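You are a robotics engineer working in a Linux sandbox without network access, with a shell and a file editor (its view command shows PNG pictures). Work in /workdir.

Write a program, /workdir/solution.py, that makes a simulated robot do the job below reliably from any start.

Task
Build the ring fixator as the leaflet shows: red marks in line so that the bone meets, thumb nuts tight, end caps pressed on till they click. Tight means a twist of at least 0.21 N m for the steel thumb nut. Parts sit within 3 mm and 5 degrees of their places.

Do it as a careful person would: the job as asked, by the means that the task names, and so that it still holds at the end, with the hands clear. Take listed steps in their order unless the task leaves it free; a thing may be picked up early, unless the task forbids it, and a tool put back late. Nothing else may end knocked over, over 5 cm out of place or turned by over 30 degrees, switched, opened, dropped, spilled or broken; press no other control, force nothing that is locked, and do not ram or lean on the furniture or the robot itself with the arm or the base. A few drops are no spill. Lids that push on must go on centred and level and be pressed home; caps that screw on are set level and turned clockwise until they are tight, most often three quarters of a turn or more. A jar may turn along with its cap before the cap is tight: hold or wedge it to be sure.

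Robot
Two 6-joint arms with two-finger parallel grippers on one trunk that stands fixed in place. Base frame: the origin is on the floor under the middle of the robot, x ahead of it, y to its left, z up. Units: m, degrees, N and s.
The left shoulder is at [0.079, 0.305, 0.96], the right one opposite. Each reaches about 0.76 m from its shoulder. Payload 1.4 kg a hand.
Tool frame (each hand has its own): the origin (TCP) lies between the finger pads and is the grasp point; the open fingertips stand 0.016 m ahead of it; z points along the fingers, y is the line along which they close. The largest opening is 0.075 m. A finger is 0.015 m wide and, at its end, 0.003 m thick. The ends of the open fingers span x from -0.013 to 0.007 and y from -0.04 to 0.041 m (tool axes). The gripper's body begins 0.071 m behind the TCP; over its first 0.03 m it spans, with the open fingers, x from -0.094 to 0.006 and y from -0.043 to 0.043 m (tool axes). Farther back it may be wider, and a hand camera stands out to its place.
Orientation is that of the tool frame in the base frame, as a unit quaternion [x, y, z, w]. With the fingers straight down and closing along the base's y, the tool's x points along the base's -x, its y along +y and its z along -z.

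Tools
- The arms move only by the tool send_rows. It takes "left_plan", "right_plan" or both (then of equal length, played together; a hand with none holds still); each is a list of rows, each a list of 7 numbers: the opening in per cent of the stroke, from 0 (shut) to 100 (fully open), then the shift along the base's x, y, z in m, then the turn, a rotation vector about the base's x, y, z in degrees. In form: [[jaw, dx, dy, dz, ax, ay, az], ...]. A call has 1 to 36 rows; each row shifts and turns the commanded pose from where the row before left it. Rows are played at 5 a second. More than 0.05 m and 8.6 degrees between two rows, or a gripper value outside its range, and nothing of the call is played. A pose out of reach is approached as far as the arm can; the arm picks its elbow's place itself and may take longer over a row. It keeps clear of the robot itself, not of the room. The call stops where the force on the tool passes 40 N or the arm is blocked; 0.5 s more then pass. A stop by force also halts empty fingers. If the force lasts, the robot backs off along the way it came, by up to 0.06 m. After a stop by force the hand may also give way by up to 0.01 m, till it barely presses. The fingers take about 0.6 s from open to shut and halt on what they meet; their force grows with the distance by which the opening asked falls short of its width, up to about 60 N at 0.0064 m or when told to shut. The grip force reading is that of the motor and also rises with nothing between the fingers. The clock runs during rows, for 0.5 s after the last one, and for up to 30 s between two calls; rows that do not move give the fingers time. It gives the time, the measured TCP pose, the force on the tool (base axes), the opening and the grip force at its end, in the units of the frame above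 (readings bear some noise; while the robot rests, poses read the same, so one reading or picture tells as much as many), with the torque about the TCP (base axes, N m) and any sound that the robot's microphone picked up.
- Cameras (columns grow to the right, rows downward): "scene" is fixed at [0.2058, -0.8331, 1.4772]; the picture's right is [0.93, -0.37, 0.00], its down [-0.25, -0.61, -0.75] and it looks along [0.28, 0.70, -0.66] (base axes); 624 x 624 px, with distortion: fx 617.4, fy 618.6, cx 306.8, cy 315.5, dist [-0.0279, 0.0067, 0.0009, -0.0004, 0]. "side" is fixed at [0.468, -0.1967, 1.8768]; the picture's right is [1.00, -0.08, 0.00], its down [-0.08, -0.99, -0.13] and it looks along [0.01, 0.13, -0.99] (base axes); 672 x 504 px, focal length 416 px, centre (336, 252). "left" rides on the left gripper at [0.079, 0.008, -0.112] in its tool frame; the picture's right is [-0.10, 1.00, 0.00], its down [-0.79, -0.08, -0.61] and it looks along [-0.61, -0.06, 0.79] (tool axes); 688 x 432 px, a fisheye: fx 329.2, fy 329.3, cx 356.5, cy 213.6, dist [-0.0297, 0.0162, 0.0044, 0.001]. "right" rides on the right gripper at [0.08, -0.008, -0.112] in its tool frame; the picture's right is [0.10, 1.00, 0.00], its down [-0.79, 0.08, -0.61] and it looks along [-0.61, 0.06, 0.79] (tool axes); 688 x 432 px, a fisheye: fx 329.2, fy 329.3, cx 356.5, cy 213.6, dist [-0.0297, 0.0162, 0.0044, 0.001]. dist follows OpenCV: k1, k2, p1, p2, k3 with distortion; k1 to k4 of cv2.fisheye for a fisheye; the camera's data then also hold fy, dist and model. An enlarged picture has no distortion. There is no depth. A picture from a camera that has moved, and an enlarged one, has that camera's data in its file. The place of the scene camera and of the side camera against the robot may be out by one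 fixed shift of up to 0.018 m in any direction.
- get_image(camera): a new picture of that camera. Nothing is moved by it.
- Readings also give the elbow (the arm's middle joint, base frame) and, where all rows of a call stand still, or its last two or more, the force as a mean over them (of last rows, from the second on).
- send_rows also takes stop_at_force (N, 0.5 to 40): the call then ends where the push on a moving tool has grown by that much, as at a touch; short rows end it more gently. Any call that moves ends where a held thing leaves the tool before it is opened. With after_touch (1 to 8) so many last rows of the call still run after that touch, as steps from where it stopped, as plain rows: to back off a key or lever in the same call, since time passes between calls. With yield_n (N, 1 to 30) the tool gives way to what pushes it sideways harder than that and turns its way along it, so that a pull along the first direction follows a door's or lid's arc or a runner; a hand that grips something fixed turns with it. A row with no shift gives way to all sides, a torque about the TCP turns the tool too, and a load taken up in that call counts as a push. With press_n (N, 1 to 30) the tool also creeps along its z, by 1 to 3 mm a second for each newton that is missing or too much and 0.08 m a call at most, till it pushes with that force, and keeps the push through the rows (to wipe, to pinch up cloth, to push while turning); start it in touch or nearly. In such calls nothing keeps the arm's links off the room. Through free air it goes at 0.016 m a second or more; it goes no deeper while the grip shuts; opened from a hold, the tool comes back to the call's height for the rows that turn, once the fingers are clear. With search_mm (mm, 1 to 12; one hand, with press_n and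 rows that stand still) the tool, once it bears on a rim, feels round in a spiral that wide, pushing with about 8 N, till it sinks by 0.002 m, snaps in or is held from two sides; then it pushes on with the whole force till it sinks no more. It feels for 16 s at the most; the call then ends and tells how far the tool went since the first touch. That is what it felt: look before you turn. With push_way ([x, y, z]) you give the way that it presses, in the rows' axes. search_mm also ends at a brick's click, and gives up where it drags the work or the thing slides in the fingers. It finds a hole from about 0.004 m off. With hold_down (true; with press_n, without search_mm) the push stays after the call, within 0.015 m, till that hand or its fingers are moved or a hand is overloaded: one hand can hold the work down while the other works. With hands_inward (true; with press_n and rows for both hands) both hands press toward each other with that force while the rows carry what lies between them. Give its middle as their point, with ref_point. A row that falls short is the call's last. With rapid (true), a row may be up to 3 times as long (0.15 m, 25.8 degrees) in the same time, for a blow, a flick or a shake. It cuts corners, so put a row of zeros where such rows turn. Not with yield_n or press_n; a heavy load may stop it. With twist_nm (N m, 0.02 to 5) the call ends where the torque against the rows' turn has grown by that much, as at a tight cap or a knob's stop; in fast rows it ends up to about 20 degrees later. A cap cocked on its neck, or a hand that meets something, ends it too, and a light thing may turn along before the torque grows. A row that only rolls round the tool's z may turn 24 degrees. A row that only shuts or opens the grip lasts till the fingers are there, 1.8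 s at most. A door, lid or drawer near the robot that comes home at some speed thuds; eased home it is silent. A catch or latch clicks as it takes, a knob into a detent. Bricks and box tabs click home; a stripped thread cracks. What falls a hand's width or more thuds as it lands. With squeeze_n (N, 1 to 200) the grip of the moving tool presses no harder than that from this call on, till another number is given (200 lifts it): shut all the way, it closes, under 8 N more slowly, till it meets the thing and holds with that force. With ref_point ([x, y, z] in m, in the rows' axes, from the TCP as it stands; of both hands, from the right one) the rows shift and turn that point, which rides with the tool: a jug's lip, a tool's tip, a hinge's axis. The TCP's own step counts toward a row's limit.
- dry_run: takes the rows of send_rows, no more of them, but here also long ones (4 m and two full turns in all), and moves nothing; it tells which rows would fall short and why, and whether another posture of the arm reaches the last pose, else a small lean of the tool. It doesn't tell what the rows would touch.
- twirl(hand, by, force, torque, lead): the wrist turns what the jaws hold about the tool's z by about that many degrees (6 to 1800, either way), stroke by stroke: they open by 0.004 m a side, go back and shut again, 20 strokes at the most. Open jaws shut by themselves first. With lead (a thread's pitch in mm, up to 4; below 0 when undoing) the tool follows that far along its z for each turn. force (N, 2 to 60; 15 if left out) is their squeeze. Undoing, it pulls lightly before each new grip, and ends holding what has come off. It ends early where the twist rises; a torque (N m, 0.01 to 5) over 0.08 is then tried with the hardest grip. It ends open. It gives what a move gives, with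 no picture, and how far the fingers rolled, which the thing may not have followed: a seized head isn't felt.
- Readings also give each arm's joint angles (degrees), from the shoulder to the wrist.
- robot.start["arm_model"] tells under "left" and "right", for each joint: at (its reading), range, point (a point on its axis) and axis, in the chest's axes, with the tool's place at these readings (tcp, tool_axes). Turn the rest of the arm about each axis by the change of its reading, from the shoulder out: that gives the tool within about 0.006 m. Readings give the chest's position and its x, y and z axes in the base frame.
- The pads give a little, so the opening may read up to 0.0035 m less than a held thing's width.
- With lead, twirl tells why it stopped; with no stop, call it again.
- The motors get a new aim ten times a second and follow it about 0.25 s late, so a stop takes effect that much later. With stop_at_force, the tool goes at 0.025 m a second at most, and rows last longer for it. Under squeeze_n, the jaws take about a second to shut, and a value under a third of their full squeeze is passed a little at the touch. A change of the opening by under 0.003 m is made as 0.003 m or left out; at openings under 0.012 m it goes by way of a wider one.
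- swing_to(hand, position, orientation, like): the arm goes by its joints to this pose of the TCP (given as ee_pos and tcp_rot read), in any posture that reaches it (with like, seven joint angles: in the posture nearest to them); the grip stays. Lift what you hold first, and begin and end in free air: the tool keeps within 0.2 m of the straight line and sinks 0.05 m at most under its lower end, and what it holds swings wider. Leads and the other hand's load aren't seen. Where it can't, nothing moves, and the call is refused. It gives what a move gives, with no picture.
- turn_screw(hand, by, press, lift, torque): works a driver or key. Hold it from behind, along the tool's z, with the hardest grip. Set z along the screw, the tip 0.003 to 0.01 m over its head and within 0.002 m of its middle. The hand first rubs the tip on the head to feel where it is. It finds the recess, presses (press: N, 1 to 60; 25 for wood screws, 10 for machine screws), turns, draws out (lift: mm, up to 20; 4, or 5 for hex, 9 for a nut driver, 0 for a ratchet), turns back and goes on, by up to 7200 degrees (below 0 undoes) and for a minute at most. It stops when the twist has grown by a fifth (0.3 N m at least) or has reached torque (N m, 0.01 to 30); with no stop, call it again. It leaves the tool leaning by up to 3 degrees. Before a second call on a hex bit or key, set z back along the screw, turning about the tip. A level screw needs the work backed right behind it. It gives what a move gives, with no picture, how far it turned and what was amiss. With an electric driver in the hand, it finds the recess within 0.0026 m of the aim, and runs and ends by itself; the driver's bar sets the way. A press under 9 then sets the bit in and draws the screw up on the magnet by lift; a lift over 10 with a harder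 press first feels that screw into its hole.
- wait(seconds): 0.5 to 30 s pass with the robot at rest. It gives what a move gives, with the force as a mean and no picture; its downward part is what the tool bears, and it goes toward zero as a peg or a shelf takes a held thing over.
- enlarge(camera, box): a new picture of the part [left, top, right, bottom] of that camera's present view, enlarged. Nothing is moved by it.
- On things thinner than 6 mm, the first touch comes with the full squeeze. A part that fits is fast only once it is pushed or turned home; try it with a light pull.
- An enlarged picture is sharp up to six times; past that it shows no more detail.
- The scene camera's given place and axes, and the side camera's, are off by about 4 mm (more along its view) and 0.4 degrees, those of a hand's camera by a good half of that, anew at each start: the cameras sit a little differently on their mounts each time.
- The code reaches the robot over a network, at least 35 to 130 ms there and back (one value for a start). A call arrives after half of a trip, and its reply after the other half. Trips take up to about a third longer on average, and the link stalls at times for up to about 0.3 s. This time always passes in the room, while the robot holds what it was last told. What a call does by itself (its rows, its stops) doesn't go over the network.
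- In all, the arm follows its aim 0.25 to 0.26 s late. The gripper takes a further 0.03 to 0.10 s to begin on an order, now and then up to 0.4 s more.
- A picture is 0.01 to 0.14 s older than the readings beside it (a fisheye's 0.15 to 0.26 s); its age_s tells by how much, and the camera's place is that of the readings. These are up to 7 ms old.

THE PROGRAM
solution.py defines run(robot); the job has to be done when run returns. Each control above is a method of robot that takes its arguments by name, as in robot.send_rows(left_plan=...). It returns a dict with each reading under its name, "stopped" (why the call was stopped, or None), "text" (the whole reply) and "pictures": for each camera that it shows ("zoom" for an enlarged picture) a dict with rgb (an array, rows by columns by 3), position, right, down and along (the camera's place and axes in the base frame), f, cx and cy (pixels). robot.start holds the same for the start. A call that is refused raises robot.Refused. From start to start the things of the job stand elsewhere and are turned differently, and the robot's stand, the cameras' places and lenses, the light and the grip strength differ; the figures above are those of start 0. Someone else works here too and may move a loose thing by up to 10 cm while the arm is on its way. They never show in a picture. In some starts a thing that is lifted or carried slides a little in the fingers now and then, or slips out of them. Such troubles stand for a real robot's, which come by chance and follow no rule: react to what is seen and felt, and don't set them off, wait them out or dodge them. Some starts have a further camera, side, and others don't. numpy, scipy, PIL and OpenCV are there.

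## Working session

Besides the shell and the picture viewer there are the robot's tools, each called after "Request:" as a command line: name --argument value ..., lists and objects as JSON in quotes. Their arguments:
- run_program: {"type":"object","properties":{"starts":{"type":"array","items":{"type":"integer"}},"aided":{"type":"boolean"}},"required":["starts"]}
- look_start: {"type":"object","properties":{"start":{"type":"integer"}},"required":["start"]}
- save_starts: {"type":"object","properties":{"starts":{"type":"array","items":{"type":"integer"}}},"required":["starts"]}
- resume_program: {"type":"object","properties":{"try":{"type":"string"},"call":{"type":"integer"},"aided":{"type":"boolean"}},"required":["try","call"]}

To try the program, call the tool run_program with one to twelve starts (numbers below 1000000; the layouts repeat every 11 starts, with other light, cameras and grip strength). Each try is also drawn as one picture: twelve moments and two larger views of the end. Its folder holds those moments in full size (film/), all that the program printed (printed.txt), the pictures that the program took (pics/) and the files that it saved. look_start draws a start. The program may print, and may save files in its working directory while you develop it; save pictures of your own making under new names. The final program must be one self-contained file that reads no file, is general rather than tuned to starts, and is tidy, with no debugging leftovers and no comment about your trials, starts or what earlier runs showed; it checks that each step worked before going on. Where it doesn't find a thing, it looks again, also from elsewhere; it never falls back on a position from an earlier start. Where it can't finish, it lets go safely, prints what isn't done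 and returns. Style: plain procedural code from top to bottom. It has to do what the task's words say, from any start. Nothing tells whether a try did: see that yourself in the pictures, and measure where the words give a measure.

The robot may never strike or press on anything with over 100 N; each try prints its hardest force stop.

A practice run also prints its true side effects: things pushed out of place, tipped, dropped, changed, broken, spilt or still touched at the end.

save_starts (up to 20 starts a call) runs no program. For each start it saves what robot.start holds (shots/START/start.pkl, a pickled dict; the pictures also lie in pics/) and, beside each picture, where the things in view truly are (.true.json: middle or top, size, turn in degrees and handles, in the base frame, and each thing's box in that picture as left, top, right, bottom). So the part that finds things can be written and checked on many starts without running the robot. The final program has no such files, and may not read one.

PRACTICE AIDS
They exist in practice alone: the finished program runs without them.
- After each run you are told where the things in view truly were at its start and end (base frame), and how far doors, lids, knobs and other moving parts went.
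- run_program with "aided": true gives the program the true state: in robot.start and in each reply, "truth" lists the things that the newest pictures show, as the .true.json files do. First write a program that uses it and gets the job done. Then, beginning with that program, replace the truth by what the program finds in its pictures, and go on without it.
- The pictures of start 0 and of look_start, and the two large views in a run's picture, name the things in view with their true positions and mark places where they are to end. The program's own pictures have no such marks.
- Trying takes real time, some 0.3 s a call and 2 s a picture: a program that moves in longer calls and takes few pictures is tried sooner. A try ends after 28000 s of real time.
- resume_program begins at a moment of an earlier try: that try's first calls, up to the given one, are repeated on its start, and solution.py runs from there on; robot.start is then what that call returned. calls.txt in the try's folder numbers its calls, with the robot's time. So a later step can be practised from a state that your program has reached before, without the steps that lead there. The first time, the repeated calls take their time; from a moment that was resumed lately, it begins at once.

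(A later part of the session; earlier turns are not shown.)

```bash
cd /workdir && cat src/00_head.py src/10_geom.py src/20_kin.py src/30_cam.py
```

```text
"""Builds the ring fixator: spacers, rings, collars, thumb nuts and end caps, in the leaflet's order."""
import contextlib
import itertools

import cv2
import numpy as np
from scipy.optimize import least_squares, lsq_linear
from scipy.spatial import ConvexHull
from scipy.spatial.transform import Rotation

DEG = np.pi / 180
UP = np.array([0.0, 0.0, 1.0])

# The arms' build (m, radians).
SHOULDER_OUT, UPPER_ARM, FOREARM, WRIST_LINK = 0.0203, 0.264, 0.252, 0.074
ELBOW_STRAIGHT = 13.65 * DEG
WRIST_TO_TCP = np.array([0.044, 0.0, 0.1664])
JOINT_RANGE = np.array([[-140, -85, 22, -87, -87, -117], [140, 115, 172, 87, 87, 117]]) * DEG
STIFFNESS = np.array([80.0, 80, 80, 10, 10, 10])
TRIM_LIMIT = np.array([0.6, 1.2, 1.5, 2.5, 1.5, 1.5]) * DEG
STROKE = OPEN = 0.075
GRIP_POINT = np.array([0.0, 0.0, 0.009])
# The arm's column and the beam under it, from the shoulder; balls (middle and radius) round the camera, gripper and wrist.
COLUMN_R, BEAM_FRONT, BEAM_TOP = 0.085, 0.12, -0.085
HAND_BALLS = np.array([[0.088, 0, -0.123, 0.03], [-0.07, 0.04, -0.07, 0.03], [-0.07, -0.04, -0.07, 0.03], [-0.044, 0, -0.17, 0.04]])
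# Balls round the motor that stands out from the wrist: how far out they are, and their radius.
MOTOR_OUT, MOTOR_R = np.array([0, 0.035, 0.07]), 0.045
# Cuts through a finger: z, x of its slanted edge and thickness, in the tool's axes.
FINGER_CUTS = ((0.016, -0.007, 0.0025), (0.0, -0.0205, 0.005), (-0.012, -0.031, 0.007), (-0.024, -0.041, 0.0125),
               (-0.035, -0.05, 0.017), (-0.045, -0.067, 0.021), (-0.058, -0.095, 0.028))
# What is to be expected of the readings' errors: joint offsets, joint give per N m, the arm's footing, the camera's, and
# the slack in the first joint.
ERROR_MEAN = np.r_[np.zeros(6), np.array([0, 0.03, 0.11, 0.25, 0.3, 0.25]) * DEG, np.zeros(12), 0.11 * DEG]
ERROR_SPREAD = np.r_[np.array([0.5, 0.5, 0.6, 2.5, 1.5, 2.5]) * DEG, np.array([0.01, 0.04, 0.06, 0.15, 0.3, 0.3]) * DEG,
                     np.full(3, 0.01), np.full(3, 0.003), np.full(3, 0.0025), np.full(3, 0.0045), 0.04 * DEG]

# The fixator. Its own axes: origin under the middle of the base plate, the red mark toward -x.
TABLE_GUESS = 0.74
ROD_TOP, ROD_R, THREAD_Z, BASE_RING_Z, RING_T, TRAY_T, STAND_TOP = 0.173, 0.00295, 0.1395, 0.028, 0.006, 0.008, 0.0435
PEG_R, PEG_TOP = 0.003, 0.012
TOOTH = 15 * DEG
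RODS = np.array([[0.06, 0, 0], [-0.03, 0.05196, 0], [-0.03, -0.05196, 0]])
# Parts in the leaflet's order. A part's origin is under its middle, a ring's under the middle of its plate.
# seat: the origin's height on the fixator; grip: height and width at which it is held; hang: how far it reaches below its
# origin; care: how much is made of guiding it right down to its seat; rest: how far short of that it stops when it is only laid on.
PARTS = {
    'short spacer': dict(colour='green', r=0.008, bore=0.00435, height=0.040, seat=0.028, grip=0.032, width=0.016, hang=0, care=60),
    'blue ring': dict(colour='blue', r=0.07, height=0.035, seat=0.068, grip=0.027, width=0.024, hang=0.028, care=400, weight=0.9,
                      bolts=(30, 90, 210, 270)),
    'long spacer': dict(colour='dark', r=0.008, bore=0.00435, height=0.055, seat=0.074, grip=0.047, width=0.016, hang=0, care=60),
    'gold ring': dict(colour='gold', r=0.07, height=0.041, seat=0.129, grip=0.028, width=0.036, hang=0.033, care=400, weight=1.0,
                      bolts=(90, 150, 270, 330)),
    'collar': dict(colour='pale', r=0.0085, bore=0.00435, height=0.009, seat=0.135, grip=0.0105, width=0.017, hang=0, care=100),
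    'thumb nut': dict(colour='pale', r=0.014, bore=0.00316, height=0.015, seat=0.144, grip=0.013, width=0.028, hang=0, care=1e5,
                      rest=0.006),
    'end cap': dict(colour='orange', r=0.007, bore=0, height=0.016, seat=0.163, grip=0.0135, width=0.014, hang=0, care=1e5, rest=0.001),
}
NUT_GRIP, PITCH = 0.009, 0.001
# Twists (N m): a thumb nut has come to its seat; it is surely tight; it is aimed for.
SEATED_NM, TIGHT_NM, AIM_NM = 0.11, 0.27, 0.31
# Looks at the base: heading off the arm's own, steepness, distance, angle below the fingers, roll (degrees and m).
CALIBRATION_VIEWS = ((0, 52, 0.33, 14, 0), (30, 48, 0.28, 12, 25), (55, 45, 0.27, 16, -15), (25, 28, 0.31, 20, -20),
                     (0, 22, 0.33, 20, 0), (-25, 28, 0.31, 20, 20), (-55, 45, 0.27, 16, 15), (-30, 48, 0.28, 12, -25),
                     (0, 62, 0.29, 10, 0), (0, 35, 0.42, 14, 0))
# Looks for the parts: heading off the arm's own, steepness, and the places (x, and y to either side of the base).
TILES = ((0.42, 0.2), (0.6, 0.2), (0.42, 0.4), (0.6, 0.4))
FAR_TILES = ((0.3, 0.06), (0.26, 0.3), (0.32, 0.56), (0.52, 0.58), (0.72, 0.1), (0.74, 0.32))
SURVEY_ROUNDS = ((0, 55, TILES), (35, 55, TILES), (0, 60, FAR_TILES), (-30, 68, TILES + FAR_TILES))
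CLOSE_LOOKS = ((0, 62), (40, 52), (-40, 56), (15, 75))
# Places on the table at which a part may be put down for a while, if they turn out to be bare, and where to look for more.
FRONT_STRIP = tuple((0.38, y) for y in np.arange(-0.36, 0.37, 0.18))
SPOTS = tuple(itertools.product(np.arange(0.28, 0.57, 0.04), np.arange(-0.48, 0.49, 0.04)))


class Mishap(Exception):
    """A step went wrong, but may be tried again."""


class Unseen(Mishap):
    """A part does not show where it should."""


class Unfinished(Exception):
    """The job cannot go on."""


# ---------------------------------------------------------------- geometry

def rotv(v):
    return cv2.Rodrigues(np.asarray(v, float))[0]


def logr(R):
    return Rotation.from_matrix(R).as_rotvec()


def unit(v):
    return np.asarray(v, float) / np.linalg.norm(v)


def pose(R, p):
    T = np.eye(4)
    T[:3, :3], T[:3, 3] = R, p
    return T


def upright(p, yaw=0.0):
    return pose(rotv([0, 0, yaw]), p)


def twist(x):
    return pose(rotv(x[3:]), x[:3])


def untwist(T):
    return np.r_[T[:3, 3], logr(T[:3, :3])]


def inv(T):
    return pose(T[:3, :3].T, -T[:3, :3].T @ T[:3, 3])


def apply(T, X):
    return np.asarray(X, float) @ T[:3, :3].T + T[:3, 3]


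def shifted(T, d):
    return pose(T[:3, :3], T[:3, 3] + d)


def yaw_of(T):
    return np.arctan2(T[1, 0] - T[0, 1], T[0, 0] + T[1, 1])


def lean_of(T):
    """How far a pose's z leans from upright, and toward which heading."""
    return np.arctan2(np.hypot(*T[:2, 2]), T[2, 2]), np.arctan2(T[1, 2], T[0, 2])


def leaning(p, lean, toward):
    return pose(rotv(polar(lean, toward + np.pi / 2)), p)


def is_upright(T):
    return T[2, 2] > np.cos(4 * DEG)


def is_plumb(T):
    """Upright or upside down."""
    return abs(T[2, 2]) > np.cos(4 * DEG)


def upside_down(kind, T):
    """The pose of a part that fills the same room as at T, with its ends changed over."""
    return T @ pose(turns(0, np.pi), UP * PARTS[kind]['height'])


def apart(A, B):
    return np.hypot(*(A[:2, 3] - B[:2, 3]))


def wrap(a):
    return (a + np.pi) % (2 * np.pi) - np.pi


def polar(r, a, z=0.0):
    return np.stack(np.broadcast_arrays(r * np.cos(a), r * np.sin(a), z), -1)


def turns(axis, a):
    """Rotation matrices about one of the three axes, for an angle or an array of angles."""
    a = np.asarray(a, float)
    R = np.zeros(a.shape + (3, 3))
    i, j = (axis + 1) % 3, (axis + 2) % 3
    R[..., axis, axis] = 1
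    R[..., i, i] = R[..., j, j] = np.cos(a)
    R[..., j, i] = np.sin(a)
    R[..., i, j] = -np.sin(a)
    return R


def grip_pose(p, heading, tilt):
    """The tool's pose with its pads' grip point at p, the fingers swung by tilt from straight down toward heading."""
    R = turns(2, heading) @ turns(1, np.pi - tilt)
    T = np.zeros(R.shape[:-2] + (4, 4))
    T[..., :3, :3], T[..., :3, 3], T[..., 3, 3] = R, p - R @ GRIP_POINT, 1
    return T


# ---------------------------------------------------------------- the arms
# Joints are counted alike for both arms: heading, shoulder, elbow, wrist pitch, wrist yaw, roll.

def chain(arm, q):
    """The tool's pose for the joint angles q, with a point on each joint's axis and those axes."""
    H = turns(2, q[0])
    pitches = (q[1], q[1] + q[2] - ELBOW_STRAIGHT, q[1] + q[2] + q[3])
    points = [arm['root'], arm['root'] + H[:, 0] * SHOULDER_OUT]
    for length, pitch in zip((UPPER_ARM, FOREARM, WRIST_LINK), pitches):
        points.append(points[-1] + H @ [length * np.sin(pitch), 0, length * np.cos(pitch)])
    W = H @ turns(1, pitches[2])
    R = W @ turns(0, q[4]) @ turns(2, q[5])
    axes = [UP, H[:, 1], H[:, 1], H[:, 1], W[:, 0], R[:, 2]]
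    return pose(R, points[-1] + R @ WRIST_TO_TCP), np.array(points + points[-1:]), np.array(axes)


def fk(arm, q):
    return chain(arm, q)[0]


def ik(arm, T):
    """Joint angles for one pose or an array of poses; beyond reach the elbow comes out straight."""
    R = T[..., :3, :3]
    wrist = T[..., :3, 3] - R @ WRIST_TO_TCP - arm['root']
    heading = np.arctan2(wrist[..., 1], wrist[..., 0])
    R = turns(2, -heading) @ R
    pitch = np.arctan2(R[..., 0, 2], R[..., 2, 2]) % (2 * np.pi)
    out = np.hypot(wrist[..., 0], wrist[..., 1]) - SHOULDER_OUT - WRIST_LINK * np.sin(pitch)
    up = wrist[..., 2] - WRIST_LINK * np.cos(pitch)
    bend = np.arccos(np.clip((out ** 2 + up ** 2 - UPPER_ARM ** 2 - FOREARM ** 2) / (2 * UPPER_ARM * FOREARM), -1, 1))
    shoulder = np.arctan2(out, up) - np.arctan2(FOREARM * np.sin(bend), UPPER_ARM + FOREARM * np.cos(bend))
    elbow = bend + ELBOW_STRAIGHT
    return np.stack([heading, shoulder, elbow, pitch - shoulder - elbow, -np.arcsin(np.clip(R[..., 1, 2], -1, 1)),
                     np.arctan2(R[..., 1, 0], R[..., 1, 1])], -1)


def footing(arm):
    """How far the whole arm is out of its place."""
    return upright(arm['root']) @ twist(arm['errors'][12:18]) @ upright(-arm['root'])


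def leeway(arm, T):
    """How far (radians) the arm stays from its joints' limits and from the robot's body at these true poses."""
    T = inv(footing(arm)) @ T
    q = ik(arm, T)
    q = q - arm['errors'][:6] * (q[..., 2:3] > ELBOW_STRAIGHT + 1e-6)
    X = HAND_BALLS[:, :3] @ np.swapaxes(T[..., :3, :3], -1, -2) + T[..., None, :3, 3] - arm['root']
    room = np.minimum(np.hypot(X[..., 0], X[..., 1]) - COLUMN_R, np.maximum(X[..., 0] - BEAM_FRONT, X[..., 2] - BEAM_TOP)) - HAND_BALLS[:, 3]
    return np.minimum(np.minimum(q - JOINT_RANGE[0], JOINT_RANGE[1] - q).min(-1), 5 * room.min(-1))


def gravity(arm, q):
    """A rough measure (N m) of the weight that each joint bears."""
    T, points, axes = chain(arm, q)
    masses = ((points[1] + points[2]) / 2, 1.2, 1), ((points[2] + points[3]) / 2, 0.9, 2), (points[3], 0.4, 2), \
        (points[4], 0.4, 3), (apply(T, [-0.035, 0, -0.09]), 0.7, 5)
    load = np.zeros(6)
    for p, mass, last in masses:
        d = p - points[:last + 1]
        load[:last + 1] += 9.81 * mass * (axes[:last + 1, 1] * d[:, 0] - axes[:last + 1, 0] * d[:, 1])
    return load


def true_pose(arm, read):
    """Where the tool truly is when it reads so."""
    x, q = arm['errors'], ik(arm, read)
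    q = q + x[:6] + x[6:12] * gravity(arm, q)
    q[0] += x[24] * arm['slack']
    return footing(arm) @ fk(arm, q)


def read_for(arm, T):
    """The reading at which the tool truly is at T."""
    x, want = arm['errors'], ik(arm, inv(footing(arm)) @ T)
    q = want - x[:6] - x[6:12] * gravity(arm, want - x[:6])
    q[0] -= x[24] * arm['slack']
    return fk(arm, q)


def mount(arm):
    """The hand camera's pose in the tool's axes."""
    return arm['mount'] @ twist(arm['errors'][18:24])


def tool(arm):
    return true_pose(arm, arm['read'])


def follow_slack(arm, read):
    """The first joint trails its motor: slack goes from -1 to 1 as the motor turns the other way."""
    heading = ik(arm, read)[0]
    arm['slack'] = np.clip(arm['slack'] - (heading - arm['heading']) / arm['errors'][24], -1, 1)
    arm['heading'] = heading


def take_readings(job, reply):
    for hand, arm in job['arms'].items():
        arm['read'] = pose(Rotation.from_quat(reply[hand + '_tcp_rot']).as_matrix(), reply[hand + '_ee_pos'])
        follow_slack(arm, arm['read'])
        arm['opening'] = reply[hand + '_opening']
        arm['force'] = np.array(reply[hand + '_force'])
        arm['torque'] = np.array(reply[hand + '_torque'])
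    return reply


def new_job(robot):
    start = robot.start
    job = dict(robot=robot, arms={}, busy=None, base=None, table=TABLE_GUESS, things=[], stands=[], pegs=[], used=[], bare=set(),
               site=None, failed=[])
    for hand, side in (('left', 1), ('right', -1)):
        points = np.array(start['arm_model'][hand]['point']) @ start['chest axes'] + start['chest position']
        job['arms'][hand] = dict(hand=hand, side=side, root=np.r_[points[0, :2], points[1, 2]], jaw=OPEN, held=None, load=None,
                                 errors=ERROR_MEAN.copy(), trim=np.zeros(6), doubt=0.035, slack=0.0, heading=0.0, rests=0, heard='',
                                 lens=start['pictures'][hand])
    take_readings(job, start)
    for arm in job['arms'].values():
        arm['aim'] = arm['read']
        arm['mount'] = inv(arm['read']) @ camera_pose(arm['lens'])
    return job


# ---------------------------------------------------------------- cameras

def camera_pose(pic):
    u, _, v = np.linalg.svd(np.array([pic['right'], pic['down'], pic['along']], float).T)
    return pose(u @ v, pic['position'])


def to_pixels(pic, X):
    """X: points in the camera's axes."""
    x, y, z = X[..., 0], X[..., 1], X[..., 2]
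    if pic.get('model') == 'fisheye':
        k = pic['dist']
        r = np.hypot(x, y) + 1e-12
        t = np.minimum(np.arctan2(r, z), 1.5)
        t2 = t * t
        s = t * (1 + t2 * (k[0] + t2 * (k[1] + t2 * (k[2] + t2 * k[3])))) / r
    else:
        s = 1 / np.maximum(z, 1e-3)
    return np.stack([pic['cx'] + pic['f'] * x * s, pic['cy'] + pic.get('fy', pic['f']) * y * s], -1)


def project(pic, X):
    return to_pixels(pic, apply(inv(pic['pose']), X))


def inside(pic, uv, margin=2):
    height, width = pic['rgb'].shape[:2]
    return (uv[..., 0] > margin) & (uv[..., 1] > margin) & (uv[..., 0] < width - 1 - margin) & (uv[..., 1] < height - 1 - margin)


def sample(image, uv, border=cv2.BORDER_REPLICATE):
    flat = np.asarray(uv, np.float32).reshape(-1, 1, 2)
    values = [cv2.remap(image, flat[i:i + 30000], None, cv2.INTER_LINEAR, borderMode=border) for i in range(0, len(flat), 30000)]
    return np.concatenate(values).reshape(uv.shape[:-1] + image.shape[2:])


def gripper_blocks(opening):
    """The fingers, body, motor and camera as convex blocks: their corners in the tool's axes."""
    blocks = []
    for side in (-1, 1):
        cuts = [[[x, side * (opening / 2 + y), z] for x in (back, 0.006) for y in (0, thick)] for z, back, thick in FINGER_CUTS]
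        blocks += [a + b for a, b in zip(cuts, cuts[1:])]
    wide = max(0.043, opening / 2 + 0.028)
    blocks.append([[x, y, z] for x in (-0.095, 0.008) for y in (-wide, wide) for z in (-0.058, -0.08)])
    blocks.append([polar(0.03, a, z) - [WRIST_TO_TCP[0], 0, 0] for a in np.arange(12) * np.pi / 6 for z in (-0.08, -0.21)])
    return [np.array(b) for b in blocks]


def cover(pic, blocks):
    """Marks the blocks (corners in the base frame) as parts of the picture that show nothing of use."""
    for block in blocks:
        X = apply(inv(pic['pose']), block)
        X = X[X[:, 2] > 0.01]
        if len(X) > 2:
            between = (X[:, None] + X[None]).reshape(-1, 3) / 2
            cv2.fillConvexPoly(pic['covered'], cv2.convexHull(np.clip(to_pixels(pic, between), -9000, 9000).astype(np.int32)), 1)


def prepare(job, arm, pic):
    """Adds the camera's true pose, a smoothed copy and the part that grippers hide."""
    pic = dict(pic, read=camera_pose(pic) @ inv(arm['mount']))
    pic['tool'] = true_pose(arm, pic['read'])
    pic['pose'] = pic['tool'] @ mount(arm)
    pic['soft'] = cv2.GaussianBlur(np.sqrt(pic['rgb'].astype(np.float32) / 255 + 0.02), (0, 0), 0.8)
    pic['covered'] = np.zeros(pic['rgb'].shape[:2], np.uint8)
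    cover(pic, [apply(pic['tool'], b) for b in gripper_blocks(arm['opening'])[:-1]])
    grow = 2 * int(pic['f'] * arm['doubt']) + 1
    pic['covered'] = cv2.dilate(pic['covered'], cv2.getStructuringElement(cv2.MORPH_ELLIPSE, (grow, grow)))
    return pic


def photo(job, arm, X=None, spare=12):
    """A picture from the hand's camera: all of its view, or enlarged to the points X."""
    if X is None:
        return prepare(job, arm, job['robot'].get_image(camera=arm['hand'])['pictures'][arm['hand']])
    height, width = arm['lens']['rgb'].shape[:2]
    uv = to_pixels(arm['lens'], apply(inv(tool(arm) @ mount(arm)), X)).reshape(-1, 2)
    uv = np.clip(uv, 0, [width, height])
    half = int(np.clip(np.ptp(uv, axis=0).max() / 2 + spare, 58, height / 2))
    u, v = np.clip((uv.min(0) + uv.max(0)) / 2, half, [width - half, height - half]).astype(int).tolist()
    reply = job['robot'].enlarge(camera=arm['hand'], box=[u - half, v - half, u + half, v + half])
    return prepare(job, arm, reply['pictures']['zoom'])
```

```bash
cd /workdir && ls runs | tail -30; grep -h "twists" runs/030_*/trace.txt | grep -v "^$" | awk 'length>70' | cut -c1-260 | head -60; cat e21.py
```

```text
028_start55
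028_start56
028_start57
028_start58
028_start59
028_start60
028_start61
028_start62
028_start63
028_start64
028_start65
029_start56
029_start57
029_start59
029_start60
029_start63
029_start65
029_start66
030_start67
030_start68
030_start69
030_start70
030_start71
030_start72
030_start73
030_start74
030_start75
030_start76
030_start77
031_start75
[504 857s]   twists [0.05, 0.01, 0.19, 0.09, 0.03, 0.1, -0.02, 0.11, 0.12, 0.15, 0.16, 0.19]
[519 878s]   last twists [0.19, 0.31, 0.27, 0.18, 0.15, 0.08, 0.01, 0.19, 0.32, 0.33, 0.38]
[817 1262s]   twists [0.12, 0.0, 0.03, 0.01, 0.05, 0.03, 0.03, 0.05, 0.03, -0.01, 0.06, -0.01, 0.02, 0.04, 0.05, 0.02, -0.01, -0.03, 0.08, 0.0, 0.0, -0.02]
[917 1441s]   twists [0.14, 0.14, 0.12, 0.05, 0.13, 0.08, 0.16, 0.18, 0.24, 0.27, 0.29, 0.2, 0.19, 0.07, 0.18, 0.24, 0.27, 0.24, 0.27, 0.25, 0.11, 0.06, 0.21, 0.16, 0.21, 0.31, 0.23, 0.08, 0.02, 0.03, 0.07]
[951 1490s]   twists [0.08, 0.24, 0.19, 0.18, 0.23, 0.14, 0.07, 0.06, 0.23, 0.23, 0.27, 0.32, 0.26, 0.15, 0.09, 0.26, 0.22, 0.26, 0.27, 0.26, 0.19, 0.12, 0.1, 0.18, 0.26, 0.3, 0.21, 0.18, 0.1, 0.09, 0.01]
[986 1536s]   last twists [-0.04, 0.19, 0.19, 0.19, 0.21, 0.18, 0.2, 0.11, 0.06, 0.19, 0.27, 0.32, 0.27, 0.18, 0.19, 0.11, 0.24, 0.21, 0.22, 0.3, 0.28, 0.22, 0.15, 0.1, 0.23, 0.22, 0.27, 0.27, 0.27, 0.06, 0.19]
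[1142 1823s]   twists [0.05, 0.06, 0.57, 0.16, 0.16, 0.13, 0.04, 0.08, 0.1, 0.21, 0.24, 0.15]
[1181 1876s]   last twists [0.07, 0.03, 0.13, 0.25, 0.19, 0.2, 0.22, 0.13, 0.02, 0.16, 0.26, 0.29, 0.22, 0.23, 0.21, 0.08, 0.14, 0.14, 0.27, 0.32, 0.24, 0.24, 0.14, 0.12, 0.12, 0.11, 0.22, 0.23, 0.22, 0.18, 0.21, 0.01, 0.06, 0.16, 0.17]
[732 1223s]   last twists [0.32, 0.29, 0.31, 0.29, 0.19, 0.14, 0.12, 0.29, 0.37, 0.39]
[1066 1868s]   twists [0.05, 0.29, 0.19, 0.09, 0.14, 0.18, 0.23, 0.23, 0.14, 0.2, 0.27, 0.26, 0.21, 0.2, 0.2, 0.08, 0.08, 0.18, 0.26, 0.27]
[1086 1897s]   last twists [0.09, 0.03, 0.1, 0.18, 0.25, 0.26, 0.25, 0.22, 0.17, 0.09, 0.05, 0.25, 0.24, 0.38, 0.29, 0.27]
[833 1337s]   twists [0.05, 0.02, 0.13, 0.08, 0.05, 0.01, 0.15, 0.19, 0.11, 0.15, 0.13, 0.14]
[870 1390s]   twists [0.13, -0.05, -0.02, 0.2, 0.23, 0.26, 0.26, 0.28, 0.18, 0.11, 0.09, 0.04, 0.27, 0.24, 0.29, 0.3, 0.21, 0.18, 0.14, 0.09, 0.13, 0.23, 0.28, 0.18, 0.2, 0.19, 0.23, 0.21, 0.2, 0.34, 0.24, 0.16, 0.15, 0.23]
[908 1442s]   last twists [0.19, 0.13, 0.12, 0.14, -0.01, 0.08, 0.23, 0.28, 0.25, 0.23, 0.14, 0.19, 0.12, 0.27, 0.24, 0.35, 0.31, 0.22, 0.14, 0.18, 0.14, 0.2, 0.24, 0.26, 0.22, 0.15, 0.13, 0.04, 0.17, 0.17, 0.33, 0.23, 0.12, 0.2]
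[934 1451s]   last twists [0.17, 0.03, 0.01, -0.04, 0.13, 0.21, 0.36, 0.26, 0.25, 0.25, 0.23, 0.16, 0.11, 0.29, 0.32, 0.41]
[672 1118s]   last twists [0.01, 0.04, 0.19, 0.15, 0.22, 0.24, 0.18, 0.19, 0.26, 0.26, 0.36, 0.34]
[820 1390s]   last twists [0.12, 0.07, 0.1, 0.14, 0.19, 0.24, 0.27, 0.31, 0.34, 0.33]
[731 1252s]   last twists [0.36, 0.2, 0.22, 0.21, 0.19, 0.08, 0.25, 0.3, 0.39]
[784 1327s]   twists [0.06, 0.29, 0.17, 0.14, 0.13, 0.09, 0.2, 0.21, 0.24, 0.24, 0.28, 0.26, 0.21, 0.13, 0.04, 0.09, 0.17, 0.21, 0.2, 0.22]
[809 1361s]   last twists [0.05, 0.07, 0.12, 0.19, 0.34, 0.17, 0.16, 0.17, 0.1, 0.13, 0.18, 0.33, 0.31, 0.28, 0.19, 0.16, 0.11, 0.09, 0.27, 0.31, 0.37]
[666 1051s]   twists [0.26, 0.33, 0.31, 0.24, 0.18, 0.14, 0.05, 0.16, 0.23, 0.19]
[680 1071s]   last twists [0.2, 0.31, 0.31, 0.26, 0.16, 0.26, 0.02, 0.1, 0.23, 0.19]
[840 1374s]   twists [0.09, 0.06, 0.22, 0.19, 0.25, 0.23, 0.15, 0.12, 0.04, 0.01, 0.12, 0.07]
[877 1430s]   twists [0.03, 0.05, -0.01, 0.02, 0.24, 0.26, 0.19, 0.15, 0.1, 0.13, -0.04, 0.19, 0.24, 0.24, 0.22, 0.18, 0.06, 0.11, 0.16, 0.19, 0.23, 0.28, 0.24, 0.12, 0.09, 0.01, 0.18, 0.2, 0.25, 0.23, 0.1, 0.11, 0.11, 0.1]
[914 1485s]   twists [0.14, 0.01, 0.02, 0.13, 0.16, 0.24, 0.19, 0.19, 0.19, 0.06, 0.01, 0.23, 0.22, 0.26, 0.27, 0.23, 0.17, 0.25, 0.06, 0.21, 0.23, 0.25, 0.21, 0.11, 0.14, 0.06, 0.11, 0.23, 0.21, 0.27, 0.12, 0.08, 0.05, -0.06]
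[951 1540s]   twists [0.17, 0.16, 0.06, 0.03, -0.04, 0.22, 0.28, 0.24, 0.25, 0.26, 0.03, 0.06, 0.19, 0.22, 0.27, 0.22, 0.25, 0.1, 0.1, 0.15, 0.21, 0.25, 0.26, 0.2, 0.12, 0.1, 0.01, 0.13, 0.19, 0.28, 0.28, 0.16, 0.2, 0.05]
[988 1595s]   twists [0.17, 0.22, 0.2, 0.07, 0.07, 0.04, 0.29, 0.24, 0.31, 0.22, 0.08, 0.12, 0.07, 0.19, 0.26, 0.33, 0.25, 0.24, 0.19, 0.1, 0.12, 0.23, 0.33, 0.3, 0.15, 0.23, 0.1, -0.03, 0.23, 0.18, 0.24, 0.2, 0.2, 0.08]
[1026 1648s]   last twists [0.22, 0.21, 0.17, 0.1, 0.03, 0.01, 0.24, 0.26, 0.24, 0.28, 0.19, 0.1, 0.06, 0.11, 0.27, 0.22, 0.29, 0.28, 0.19, 0.13, 0.08, 0.18, 0.25, 0.28, 0.28, 0.2, 0.12, 0.1, -0.01, 0.23, 0.31, 0.27, 0.22, 0.15]
[1190 1955s]   twists [0.03, 0.22, 0.15, 0.1, 0.2, 0.23, 0.2, 0.22, 0.18, 0.25, 0.24, 0.21, 0.17, 0.06, 0.1, 0.16, 0.2, 0.18, 0.25, 0.16]
[726 1192s]   last twists [0.23, 0.29, 0.25, 0.21, 0.07, 0.11, 0.3, 0.28, 0.42]
[878 1480s]   twists [0.05, 0.02, 0.12, 0.08, 0.09, 0.05, 0.07, 0.13, 0.02, 0.1, 0.11, 0.09]
[929 1592s]   twists [0.02, 0.05, 0.12, 0.07, 0.04, 0.11, 0.12, 0.13, 0.17, 0.17, 0.22, 0.21]
[949 1619s]   last twists [0.21, 0.15, 0.06, 0.12, 0.12, 0.2, 0.3, 0.27, 0.21, 0.14, 0.12, 0.06, 0.18, 0.33, 0.35, 0.27]
CK, ROD = '/workdir/runs/030_start75/ck_thumb_nut2.pkl', 1
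def nut_yaw(job, rod):
    p = seat_of(job, 'thumb nut', rod)[:3, 3]
    return [t['yaw'] for t in DBG.get('truth', []) if 'nut' in t['name'] and np.hypot(*(t['centre'] - p)[:2]) < 0.03]
def main(robot):
    job, steps = go_on(robot._r, CK)
    nut = [t for t in job['things'] if t['kind'] == 'thumb nut' and t['rod'] == ROD][0]
    arm, tilt, first, last = widest_swing(job, nut, ROD)
    p0 = apply(nut['pose'], UP * NUT_GRIP); arm['jaw'] = 0.042
    first, last = first - 30 * DEG, first - 94 * DEG
    travel(job, arm, grip_pose(p0 + UP * 0.035, first, tilt))
    for squeeze, deep, dz, fast in ((50, 0, 0, 0), (200, 0, 0, 0), (200, 0, 0.002, 0), (200, 0.005, 0, 0), (200, 0.009, 0, 0), (200, 0, 0, 1), (200, 0.009, 0, 1), (200, 0.009, 0, 0)):
        p = p0 + UP * dz; GRIP_POINT[2] = 0.009 - deep
        straddle(job, arm, grip_pose(p, first, tilt))
        set_jaw(job, arm, 0, 1, squeeze_n=squeeze); y0 = nut_yaw(job, ROD); tw = []; op = arm['opening']
        hs = np.linspace(first, last, 3 if fast else 17)
        for a, b in zip(hs, hs[1:]):
            swing(job, arm, p, tilt, a, b, 1.5, 0 if fast else 3); tw.append(float(arm['torque'][2]))
        print(squeeze, deep, dz, fast, 'yaw', y0, nut_yaw(job, ROD), op, tw, arm['heard']); DBG.pop('tw', 0)
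        set_jaw(job, arm, 0.042, 3)
        swing(job, arm, p, tilt, last, first, rest=1)
```

```bash
cd /workdir && cat runs/031_start75/printed.txt | cut -c1-300; grep -n "reach\|REACH" runs/030_start70/trace.txt | cut -c1-400; cat t49.py
```

```text
50 0 0 0 yaw [-5.0] [-7.0] 0.026 [0.25, 0.28, 0.25, 0.23, 0.19, 0.06, 0.04, 0.22, 0.35, 0.28, 0.28, 0.24, 0.09, -0.01, 0.05, 0.21] 
200 0 0 0 yaw [-7.0] [-9.0] 0.0264 [0.2, 0.29, 0.3, 0.26, 0.25, 0.17, 0.04, 0.14, 0.35, 0.44, 0.3, 0.29, 0.19, 0.07, -0.05, 0.24] 
200 0 0.002 0 yaw [-9.0] [-10.0] 0.0264 [0.23, 0.34, 0.29, 0.32, 0.25, 0.19, 0.08, 0.09, 0.18, 0.37, 0.36, 0.27, 0.25, 0.17, 0.05, 0.0] 
200 0.005 0 0 yaw [-10.0] [-13.0] 0.0264 [-0.04, 0.3, 0.39, 0.41, 0.36, 0.23, 0.14, 0.0, 0.17, 0.28, 0.4, 0.45, 0.33, 0.22, 0.14, 0.22] 
200 0.009 0 0 yaw [-12.0] [-14.0] 0.0266 [0.07, 0.1, 0.27, 0.29, 0.33, 0.28, 0.12, 0.08, 0.27, 0.31, 0.28, 0.39, 0.3, 0.22, 0.11, 0.14] 
200 0 0 1 yaw [-14.0] [-14.0] 0.0266 [0.17, 0.15] 
200 0.009 0 1 yaw [-14.0] [-14.0] 0.0268 [0.14, 0.14] 
200 0.009 0 0 yaw [-14.0] [-16.0] 0.0268 [-0.05, 0.13, 0.37, 0.32, 0.33, 0.29, 0.2, 0.16, 0.17, 0.26, 0.31, 0.38, 0.36, 0.24, 0.19, 0.12] 
calls 1177 clock 1898.8
178:[433 686s] RIGHT HAND OUT OF REACH, APPROACHED AS FAR AS THE ARM CAN: row 1 (row 1: the arm can't take that pose from this posture; short by 0.0 m and 3.0 degrees)
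179:[433 686s] !! Mishap in play: the right arm was stopped (out of reach)
203:[514 805s] RIGHT HAND OUT OF REACH, APPROACHED AS FAR AS THE ARM CAN: row 1 (row 1: the arm can't take that pose from this posture; short by 0.0 m and 3.0 degrees)
204:[514 805s] !! Mishap in play: the right arm was stopped (out of reach)
from d import *
import sys
run,hand,n0=sys.argv[1],sys.argv[2],int(sys.argv[3])
log=load('runs/%s/log.pkl'%run)
job=load(sorted(glob.glob('runs/%s/p_*hold*.pkl'%run))[0])[1]
arm=job['arms'][hand]
prev=[r for n,nm,k,r in log if n<n0 and hand+'_ee_pos' in r][-1]
n,nm,k,r=[x for x in log if x[0]==n0][0]
T=pose(Rotation.from_quat(prev[hand+'_tcp_rot']).as_matrix(),prev[hand+'_ee_pos'])
print('root',arm['root'],'base',job['base'][:3,3])
for i,row in enumerate(k[hand+'_plan']):
    T=pose(rotv(np.array(row[4:])*DEG)@T[:3,:3],T[:3,3]+row[1:4])
    q=ik(arm,T); _,pts,_=chain(arm,q)
    print(i+1,T[:3,3].round(3),(q/DEG).round(0),'elbow',pts[2].round(3),'w1',pts[3].round(3),'w2',pts[4].round(3), round(leeway(arm,T)/DEG))
print({a:b for a,b in r.items() if hand in a or a=='stopped'})
```

```bash
cd /workdir && cat src/50_plan.py
```

```text
# ---------------------------------------------------------------- room for the hand

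CAMERA_BLOCKS = [np.array([[0.088, y, -0.123] + rotv([0, -37 * DEG, 0]) @ [x, 0, z]
                           for x in (-0.013, 0.013) for y in (-0.021, 0.021) for z in (-0.014, 0.014)]),
                 np.array([[x, y + s * x / 10, z] for x in (-0.016, 0.088) for y, s in ((-0.006, -1), (0.006, 1)) for z in (-0.11, -0.128)])]
CELL, MAP_ORIGIN, MAP_SHAPE = 0.002, np.array([-0.25, -0.1]), (231, 101)
HEADINGS = np.arange(-150, 151, 3) * DEG
TILTS, ANY_TILTS = np.arange(15, 66, 5) * DEG, np.arange(-150, 156, 5) * DEG
GAPE, EASE = 0.014, 0.007
EASY = 18
UNDERSIDES = {}


def underside(tilt, opening):
    """A map of how high the hand's underside is over its grip point, with a margin all round; heading along the first axis."""
    key = round(tilt, 3), round(opening, 3)
    if key not in UNDERSIDES:
        cells = MAP_ORIGIN + CELL * np.indices(MAP_SHAPE).reshape(2, -1).T
        heights = np.ones(len(cells))
        for block in gripper_blocks(opening) + CAMERA_BLOCKS:
            planes = ConvexHull(apply(grip_pose(np.zeros(3), 0.0, tilt + 1e-3) @ twist([0, 0, 0, 1e-3, 0, 0]), block)).equations
            z = -(cells @ planes[:, :2].T + planes[:, 3] - 0.001) / np.where(np.abs(planes[:, 2]) < 1e-9, 1e-9, planes[:, 2])
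            low, high = z[:, planes[:, 2] <= -1e-9].max(1), z[:, planes[:, 2] > -1e-9].min(1)
            heights = np.where(low <= high, np.minimum(heights, low), heights)
        heights = cv2.erode(heights.reshape(MAP_SHAPE), cv2.getStructuringElement(cv2.MORPH_ELLIPSE, (3, 3)))
        UNDERSIDES[key] = np.pad(heights[1:-1, 1:-1] - 0.002, 1, constant_values=1)
    return UNDERSIDES[key]


def disc(r, z, r_in=0.0):
    """Points that cover a disc or ring."""
    radii = np.linspace(r_in, r, int((r - r_in) / 0.007) + 2)
    return np.vstack([polar(s, np.linspace(0, 2 * np.pi, int(s * 1400) + 2), z) for s in radii])


def tops(thing):
    part = PARTS[thing['kind']]
    if 'ring' in thing['kind']:
        bolts = [disc(0.005, 0.0115) + polar(0.06, a * DEG) for a in part['bolts']]
        points = [disc(0.07, RING_T, 0.05), disc(part['width'] / 2, part['height'])] + bolts
    else:
        points = [disc(part['r'], z) for z in np.linspace(part['height'], 0, 1 if is_upright(thing['pose']) else 12)]
    return apply(thing['pose'], np.vstack(points))


def obstacles(job, but=None):
    """Points on the tops of everything that is on the table."""
    points = [apply(job['base'], np.vstack([disc(ROD_R, ROD_TOP) + rod for rod in RODS] + [disc(0.071, BASE_RING_Z + 0.006, 0.05)]))]
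    points += [tops(thing) for thing in job['things'] if thing is not but]
    points += [apply(T, disc(0.075, 0, 0.045)) for T in job['stands']] + [apply(T, disc(PEG_R, PEG_TOP)) for T in job['pegs']]
    return np.vstack(points)


def lowest_grip(job, p, tilt, opening, points):
    """For each heading, how low the grip point may come over the place p."""
    d = points[np.hypot(*(points - p)[:, :2].T) < 0.26] - np.r_[p[:2], 0]
    d = np.vstack([d, [0, 0, -9]])
    c, s = np.cos(HEADINGS)[:, None], np.sin(HEADINGS)[:, None]
    i = np.clip(np.rint((c * d[:, 0] + s * d[:, 1] - MAP_ORIGIN[0]) / CELL).astype(int), 0, MAP_SHAPE[0] - 1)
    j = np.clip(np.rint((c * d[:, 1] - s * d[:, 0] - MAP_ORIGIN[1]) / CELL).astype(int), 0, MAP_SHAPE[1] - 1)
    under = underside(tilt, opening)
    return np.maximum((d[:, 2] - under[i, j]).max(1), job['table'] + TRAY_T - min(under[:90].min(), under[150:].min()))


def wrist_is_clear(job, arm, T):
    """For an array of poses: whether the wrist's motor keeps off the rods and the table."""
    q = ik(arm, T)
    pitch = q[:, 1:4].sum(1)
    X = T[:, :3, 3] - T[:, :3, :3] @ WRIST_TO_TCP + MOTOR_OUT[:, None, None] * polar(-np.cos(pitch), q[:, 0], np.sin(pitch))
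    over_rod = np.linalg.norm((X[:, :, None] - apply(job['base'], RODS))[..., :2], axis=3).min(2) < MOTOR_R
    return (X[..., 2] - MOTOR_R > job['table'] + np.where(over_rod, ROD_TOP, TRAY_T)).all(0)


def reach(job, arm, low, high, tilt):
    """The arm's least leeway on the way from a low place to a high one, for each heading."""
    low, high = grip_pose(low, HEADINGS, tilt), grip_pose(high, HEADINGS, tilt)
    return np.where(wrist_is_clear(job, arm, low), np.minimum(leeway(arm, low), leeway(arm, high)), 0)


def seat_of(job, kind, rod):
    """The pose in which a part is to end; rings have no rod of their own."""
    return job['base'] @ upright((0 if rod is None else RODS[rod]) + UP * PARTS[kind]['seat'])


def strain(job, p, leeways):
    """A cost for each heading at p: for joints near their limits, for a hand that comes from behind, and for what has failed there."""
    costs = 2 * np.maximum(15 - leeways / DEG, 0) - 0.03 * np.minimum(leeways / DEG, 40) + 0.2 * np.maximum(np.abs(HEADINGS) / DEG - 100, 0)
    for T in job['failed']:
        costs += 4 * (apart(T, upright(p)) < 0.025) * (polar(1, HEADINGS + np.pi / 2) @ T[:3, 1] > 0.9)
    return np.where(leeways > 0, costs, np.inf)


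def cramped(free):
    """A cost for headings that lie next to blocked ones."""
    return sum(1.0 - np.minimum(np.roll(free, k), np.roll(free, -k)) for k in (1, 2, 3))


def grip_place(kind, T):
    """Where a part at T is gripped; on a lying one a little high, to keep the fingertips off the table."""
    return apply(upside_down(kind, T) if T[2, 2] < -0.7 else T, UP * PARTS[kind]['grip']) + UP * 0.004 * (abs(T[2, 2]) < 0.7)


def lowered(T, by):
    """The pose to aim at in order to grip a part at T so much nearer to its foot."""
    return T @ upright(-UP * by)


def grip_on(kind, T, heading, tilt):
    """The tool's pose on a part at T, with that tilt against the part's axis; a leaning part is taken along its lean."""
    lean, toward = lean_of(T)
    if is_plumb(T):
        lean, toward = np.round(lean / np.pi) * np.pi, heading
    heading, tilt = (toward, tilt - lean) if np.cos(heading - toward) > 0 else (toward + np.pi, tilt + lean)
    return grip_pose(grip_place(kind, T), heading, tilt)


def gripping_costs(job, arm, kind, T, tilt, points):
    """For each heading, the cost of having the hand on a part at T."""
    p, (lean, toward), costs = grip_place(kind, T), lean_of(T), np.full(len(HEADINGS), np.inf)
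    for side in (1,) if is_plumb(T) else (1, -1):
        slant, fits = wrap(tilt - side * lean), is_plumb(T) | (side * np.cos(HEADINGS - toward) >= np.cos(1.51 * DEG))
        if -42 * DEG < slant < 66 * DEG and fits.any():
            slant = np.round(slant / DEG) * DEG
            free = lowest_grip(job, p, slant, PARTS[kind]['width'] + GAPE, points) <= p[2]
            costs = np.where(free & fits, strain(job, p, reach(job, arm, p, p + UP * 0.04, slant)) + cramped(free), costs)
    return costs


def placing_costs(job, arm, kind, rod, tilt, points):
    """For each heading: its cost, and how far above its seat the part has to be let go."""
    part = PARTS[kind]
    p = apply(seat_of(job, kind, rod), UP * part['grip'])
    drops = np.maximum(lowest_grip(job, p, tilt, part['width'] + EASE, points) - p[2], 0)
    travel_on_rod = ROD_TOP - part['seat']
    leeways = reach(job, arm, p + UP * drops[:, None], p + UP * (travel_on_rod + 0.015), tilt)
    costs = strain(job, p, leeways) + part['care'] * drops + cramped(drops < drops.min() + 0.01)
    return np.where(drops < max(travel_on_rod - 0.02, 1e-4), costs, np.inf), drops


def grips(job, things, tilts):
    """All ways of getting hold of one of these things; a lying tube may be taken by either end or by its middle."""
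    for thing in things:
        kind, points, poses, lowers = thing['kind'], obstacles(job, thing), [thing['pose']], [0]
        if 'spacer' in kind and not is_upright(thing['pose']):
            poses.append(upside_down(kind, thing['pose']))
            lowers.append(PARTS[kind]['grip'] - PARTS[kind]['height'] / 2)
        for T, lower, arm, tilt in itertools.product(poses, lowers, job['arms'].values(), tilts):
            picks = gripping_costs(job, arm, kind, lowered(T, lower), tilt, points) + 200 * lower
            if picks.min() < np.inf:
                yield dict(thing=thing, start=T, lower=lower, arm=arm, tilt=tilt, picks=picks, points=points)


def completed(way, goal, places, drops=np.zeros(len(HEADINGS))):
    """The way with the best headings for taking the part and for bringing it to goal; a ring has to come to goal's turn as well."""
    kind, costs = way['thing']['kind'], way['picks'][:, None] + places
    if 'ring' in kind:
        costs[np.abs(wrap(HEADINGS[:, None] - HEADINGS - yaw_of(way['start']) + yaw_of(goal))) > 1.51 * DEG] = np.inf
    i, j = np.unravel_index(costs.argmin(), costs.shape)
    slant = np.arccos(-grip_on(kind, way['start'], HEADINGS[i], way['tilt'])[2, 2])
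    return dict(way, goal=goal, pick=HEADINGS[i], place=HEADINGS[j], drop=drops[j], cost=costs[i, j] + 0.15 * abs(slant / DEG - 35))


def easiest(ways):
    return min((way for way in ways if way['cost'] < np.inf), key=lambda way: way['cost'], default=None)


def way_to_rod(job, things, rod):
    """The easiest way to bring one of these things to its place with one hand, or None."""
    kind = things[0]['kind']
    return easiest(completed(way, seat_of(job, kind, rod), *placing_costs(job, way['arm'], kind, rod, way['tilt'], way['points']))
                   for way in grips(job, things, TILTS) if not way['lower'])


def way_to_spot(job, things, goals, tilts=ANY_TILTS):
    """The easiest way to move one of these things to one of the goals, each a pose and the cost of going on from there, or None."""
    kind = things[0]['kind']
    return easiest(completed(way, T, onward + gripping_costs(job, way['arm'], kind, lowered(T, way['lower']), way['tilt'], way['points']))
                   for way in grips(job, things, tilts) for T, onward in goals)
```

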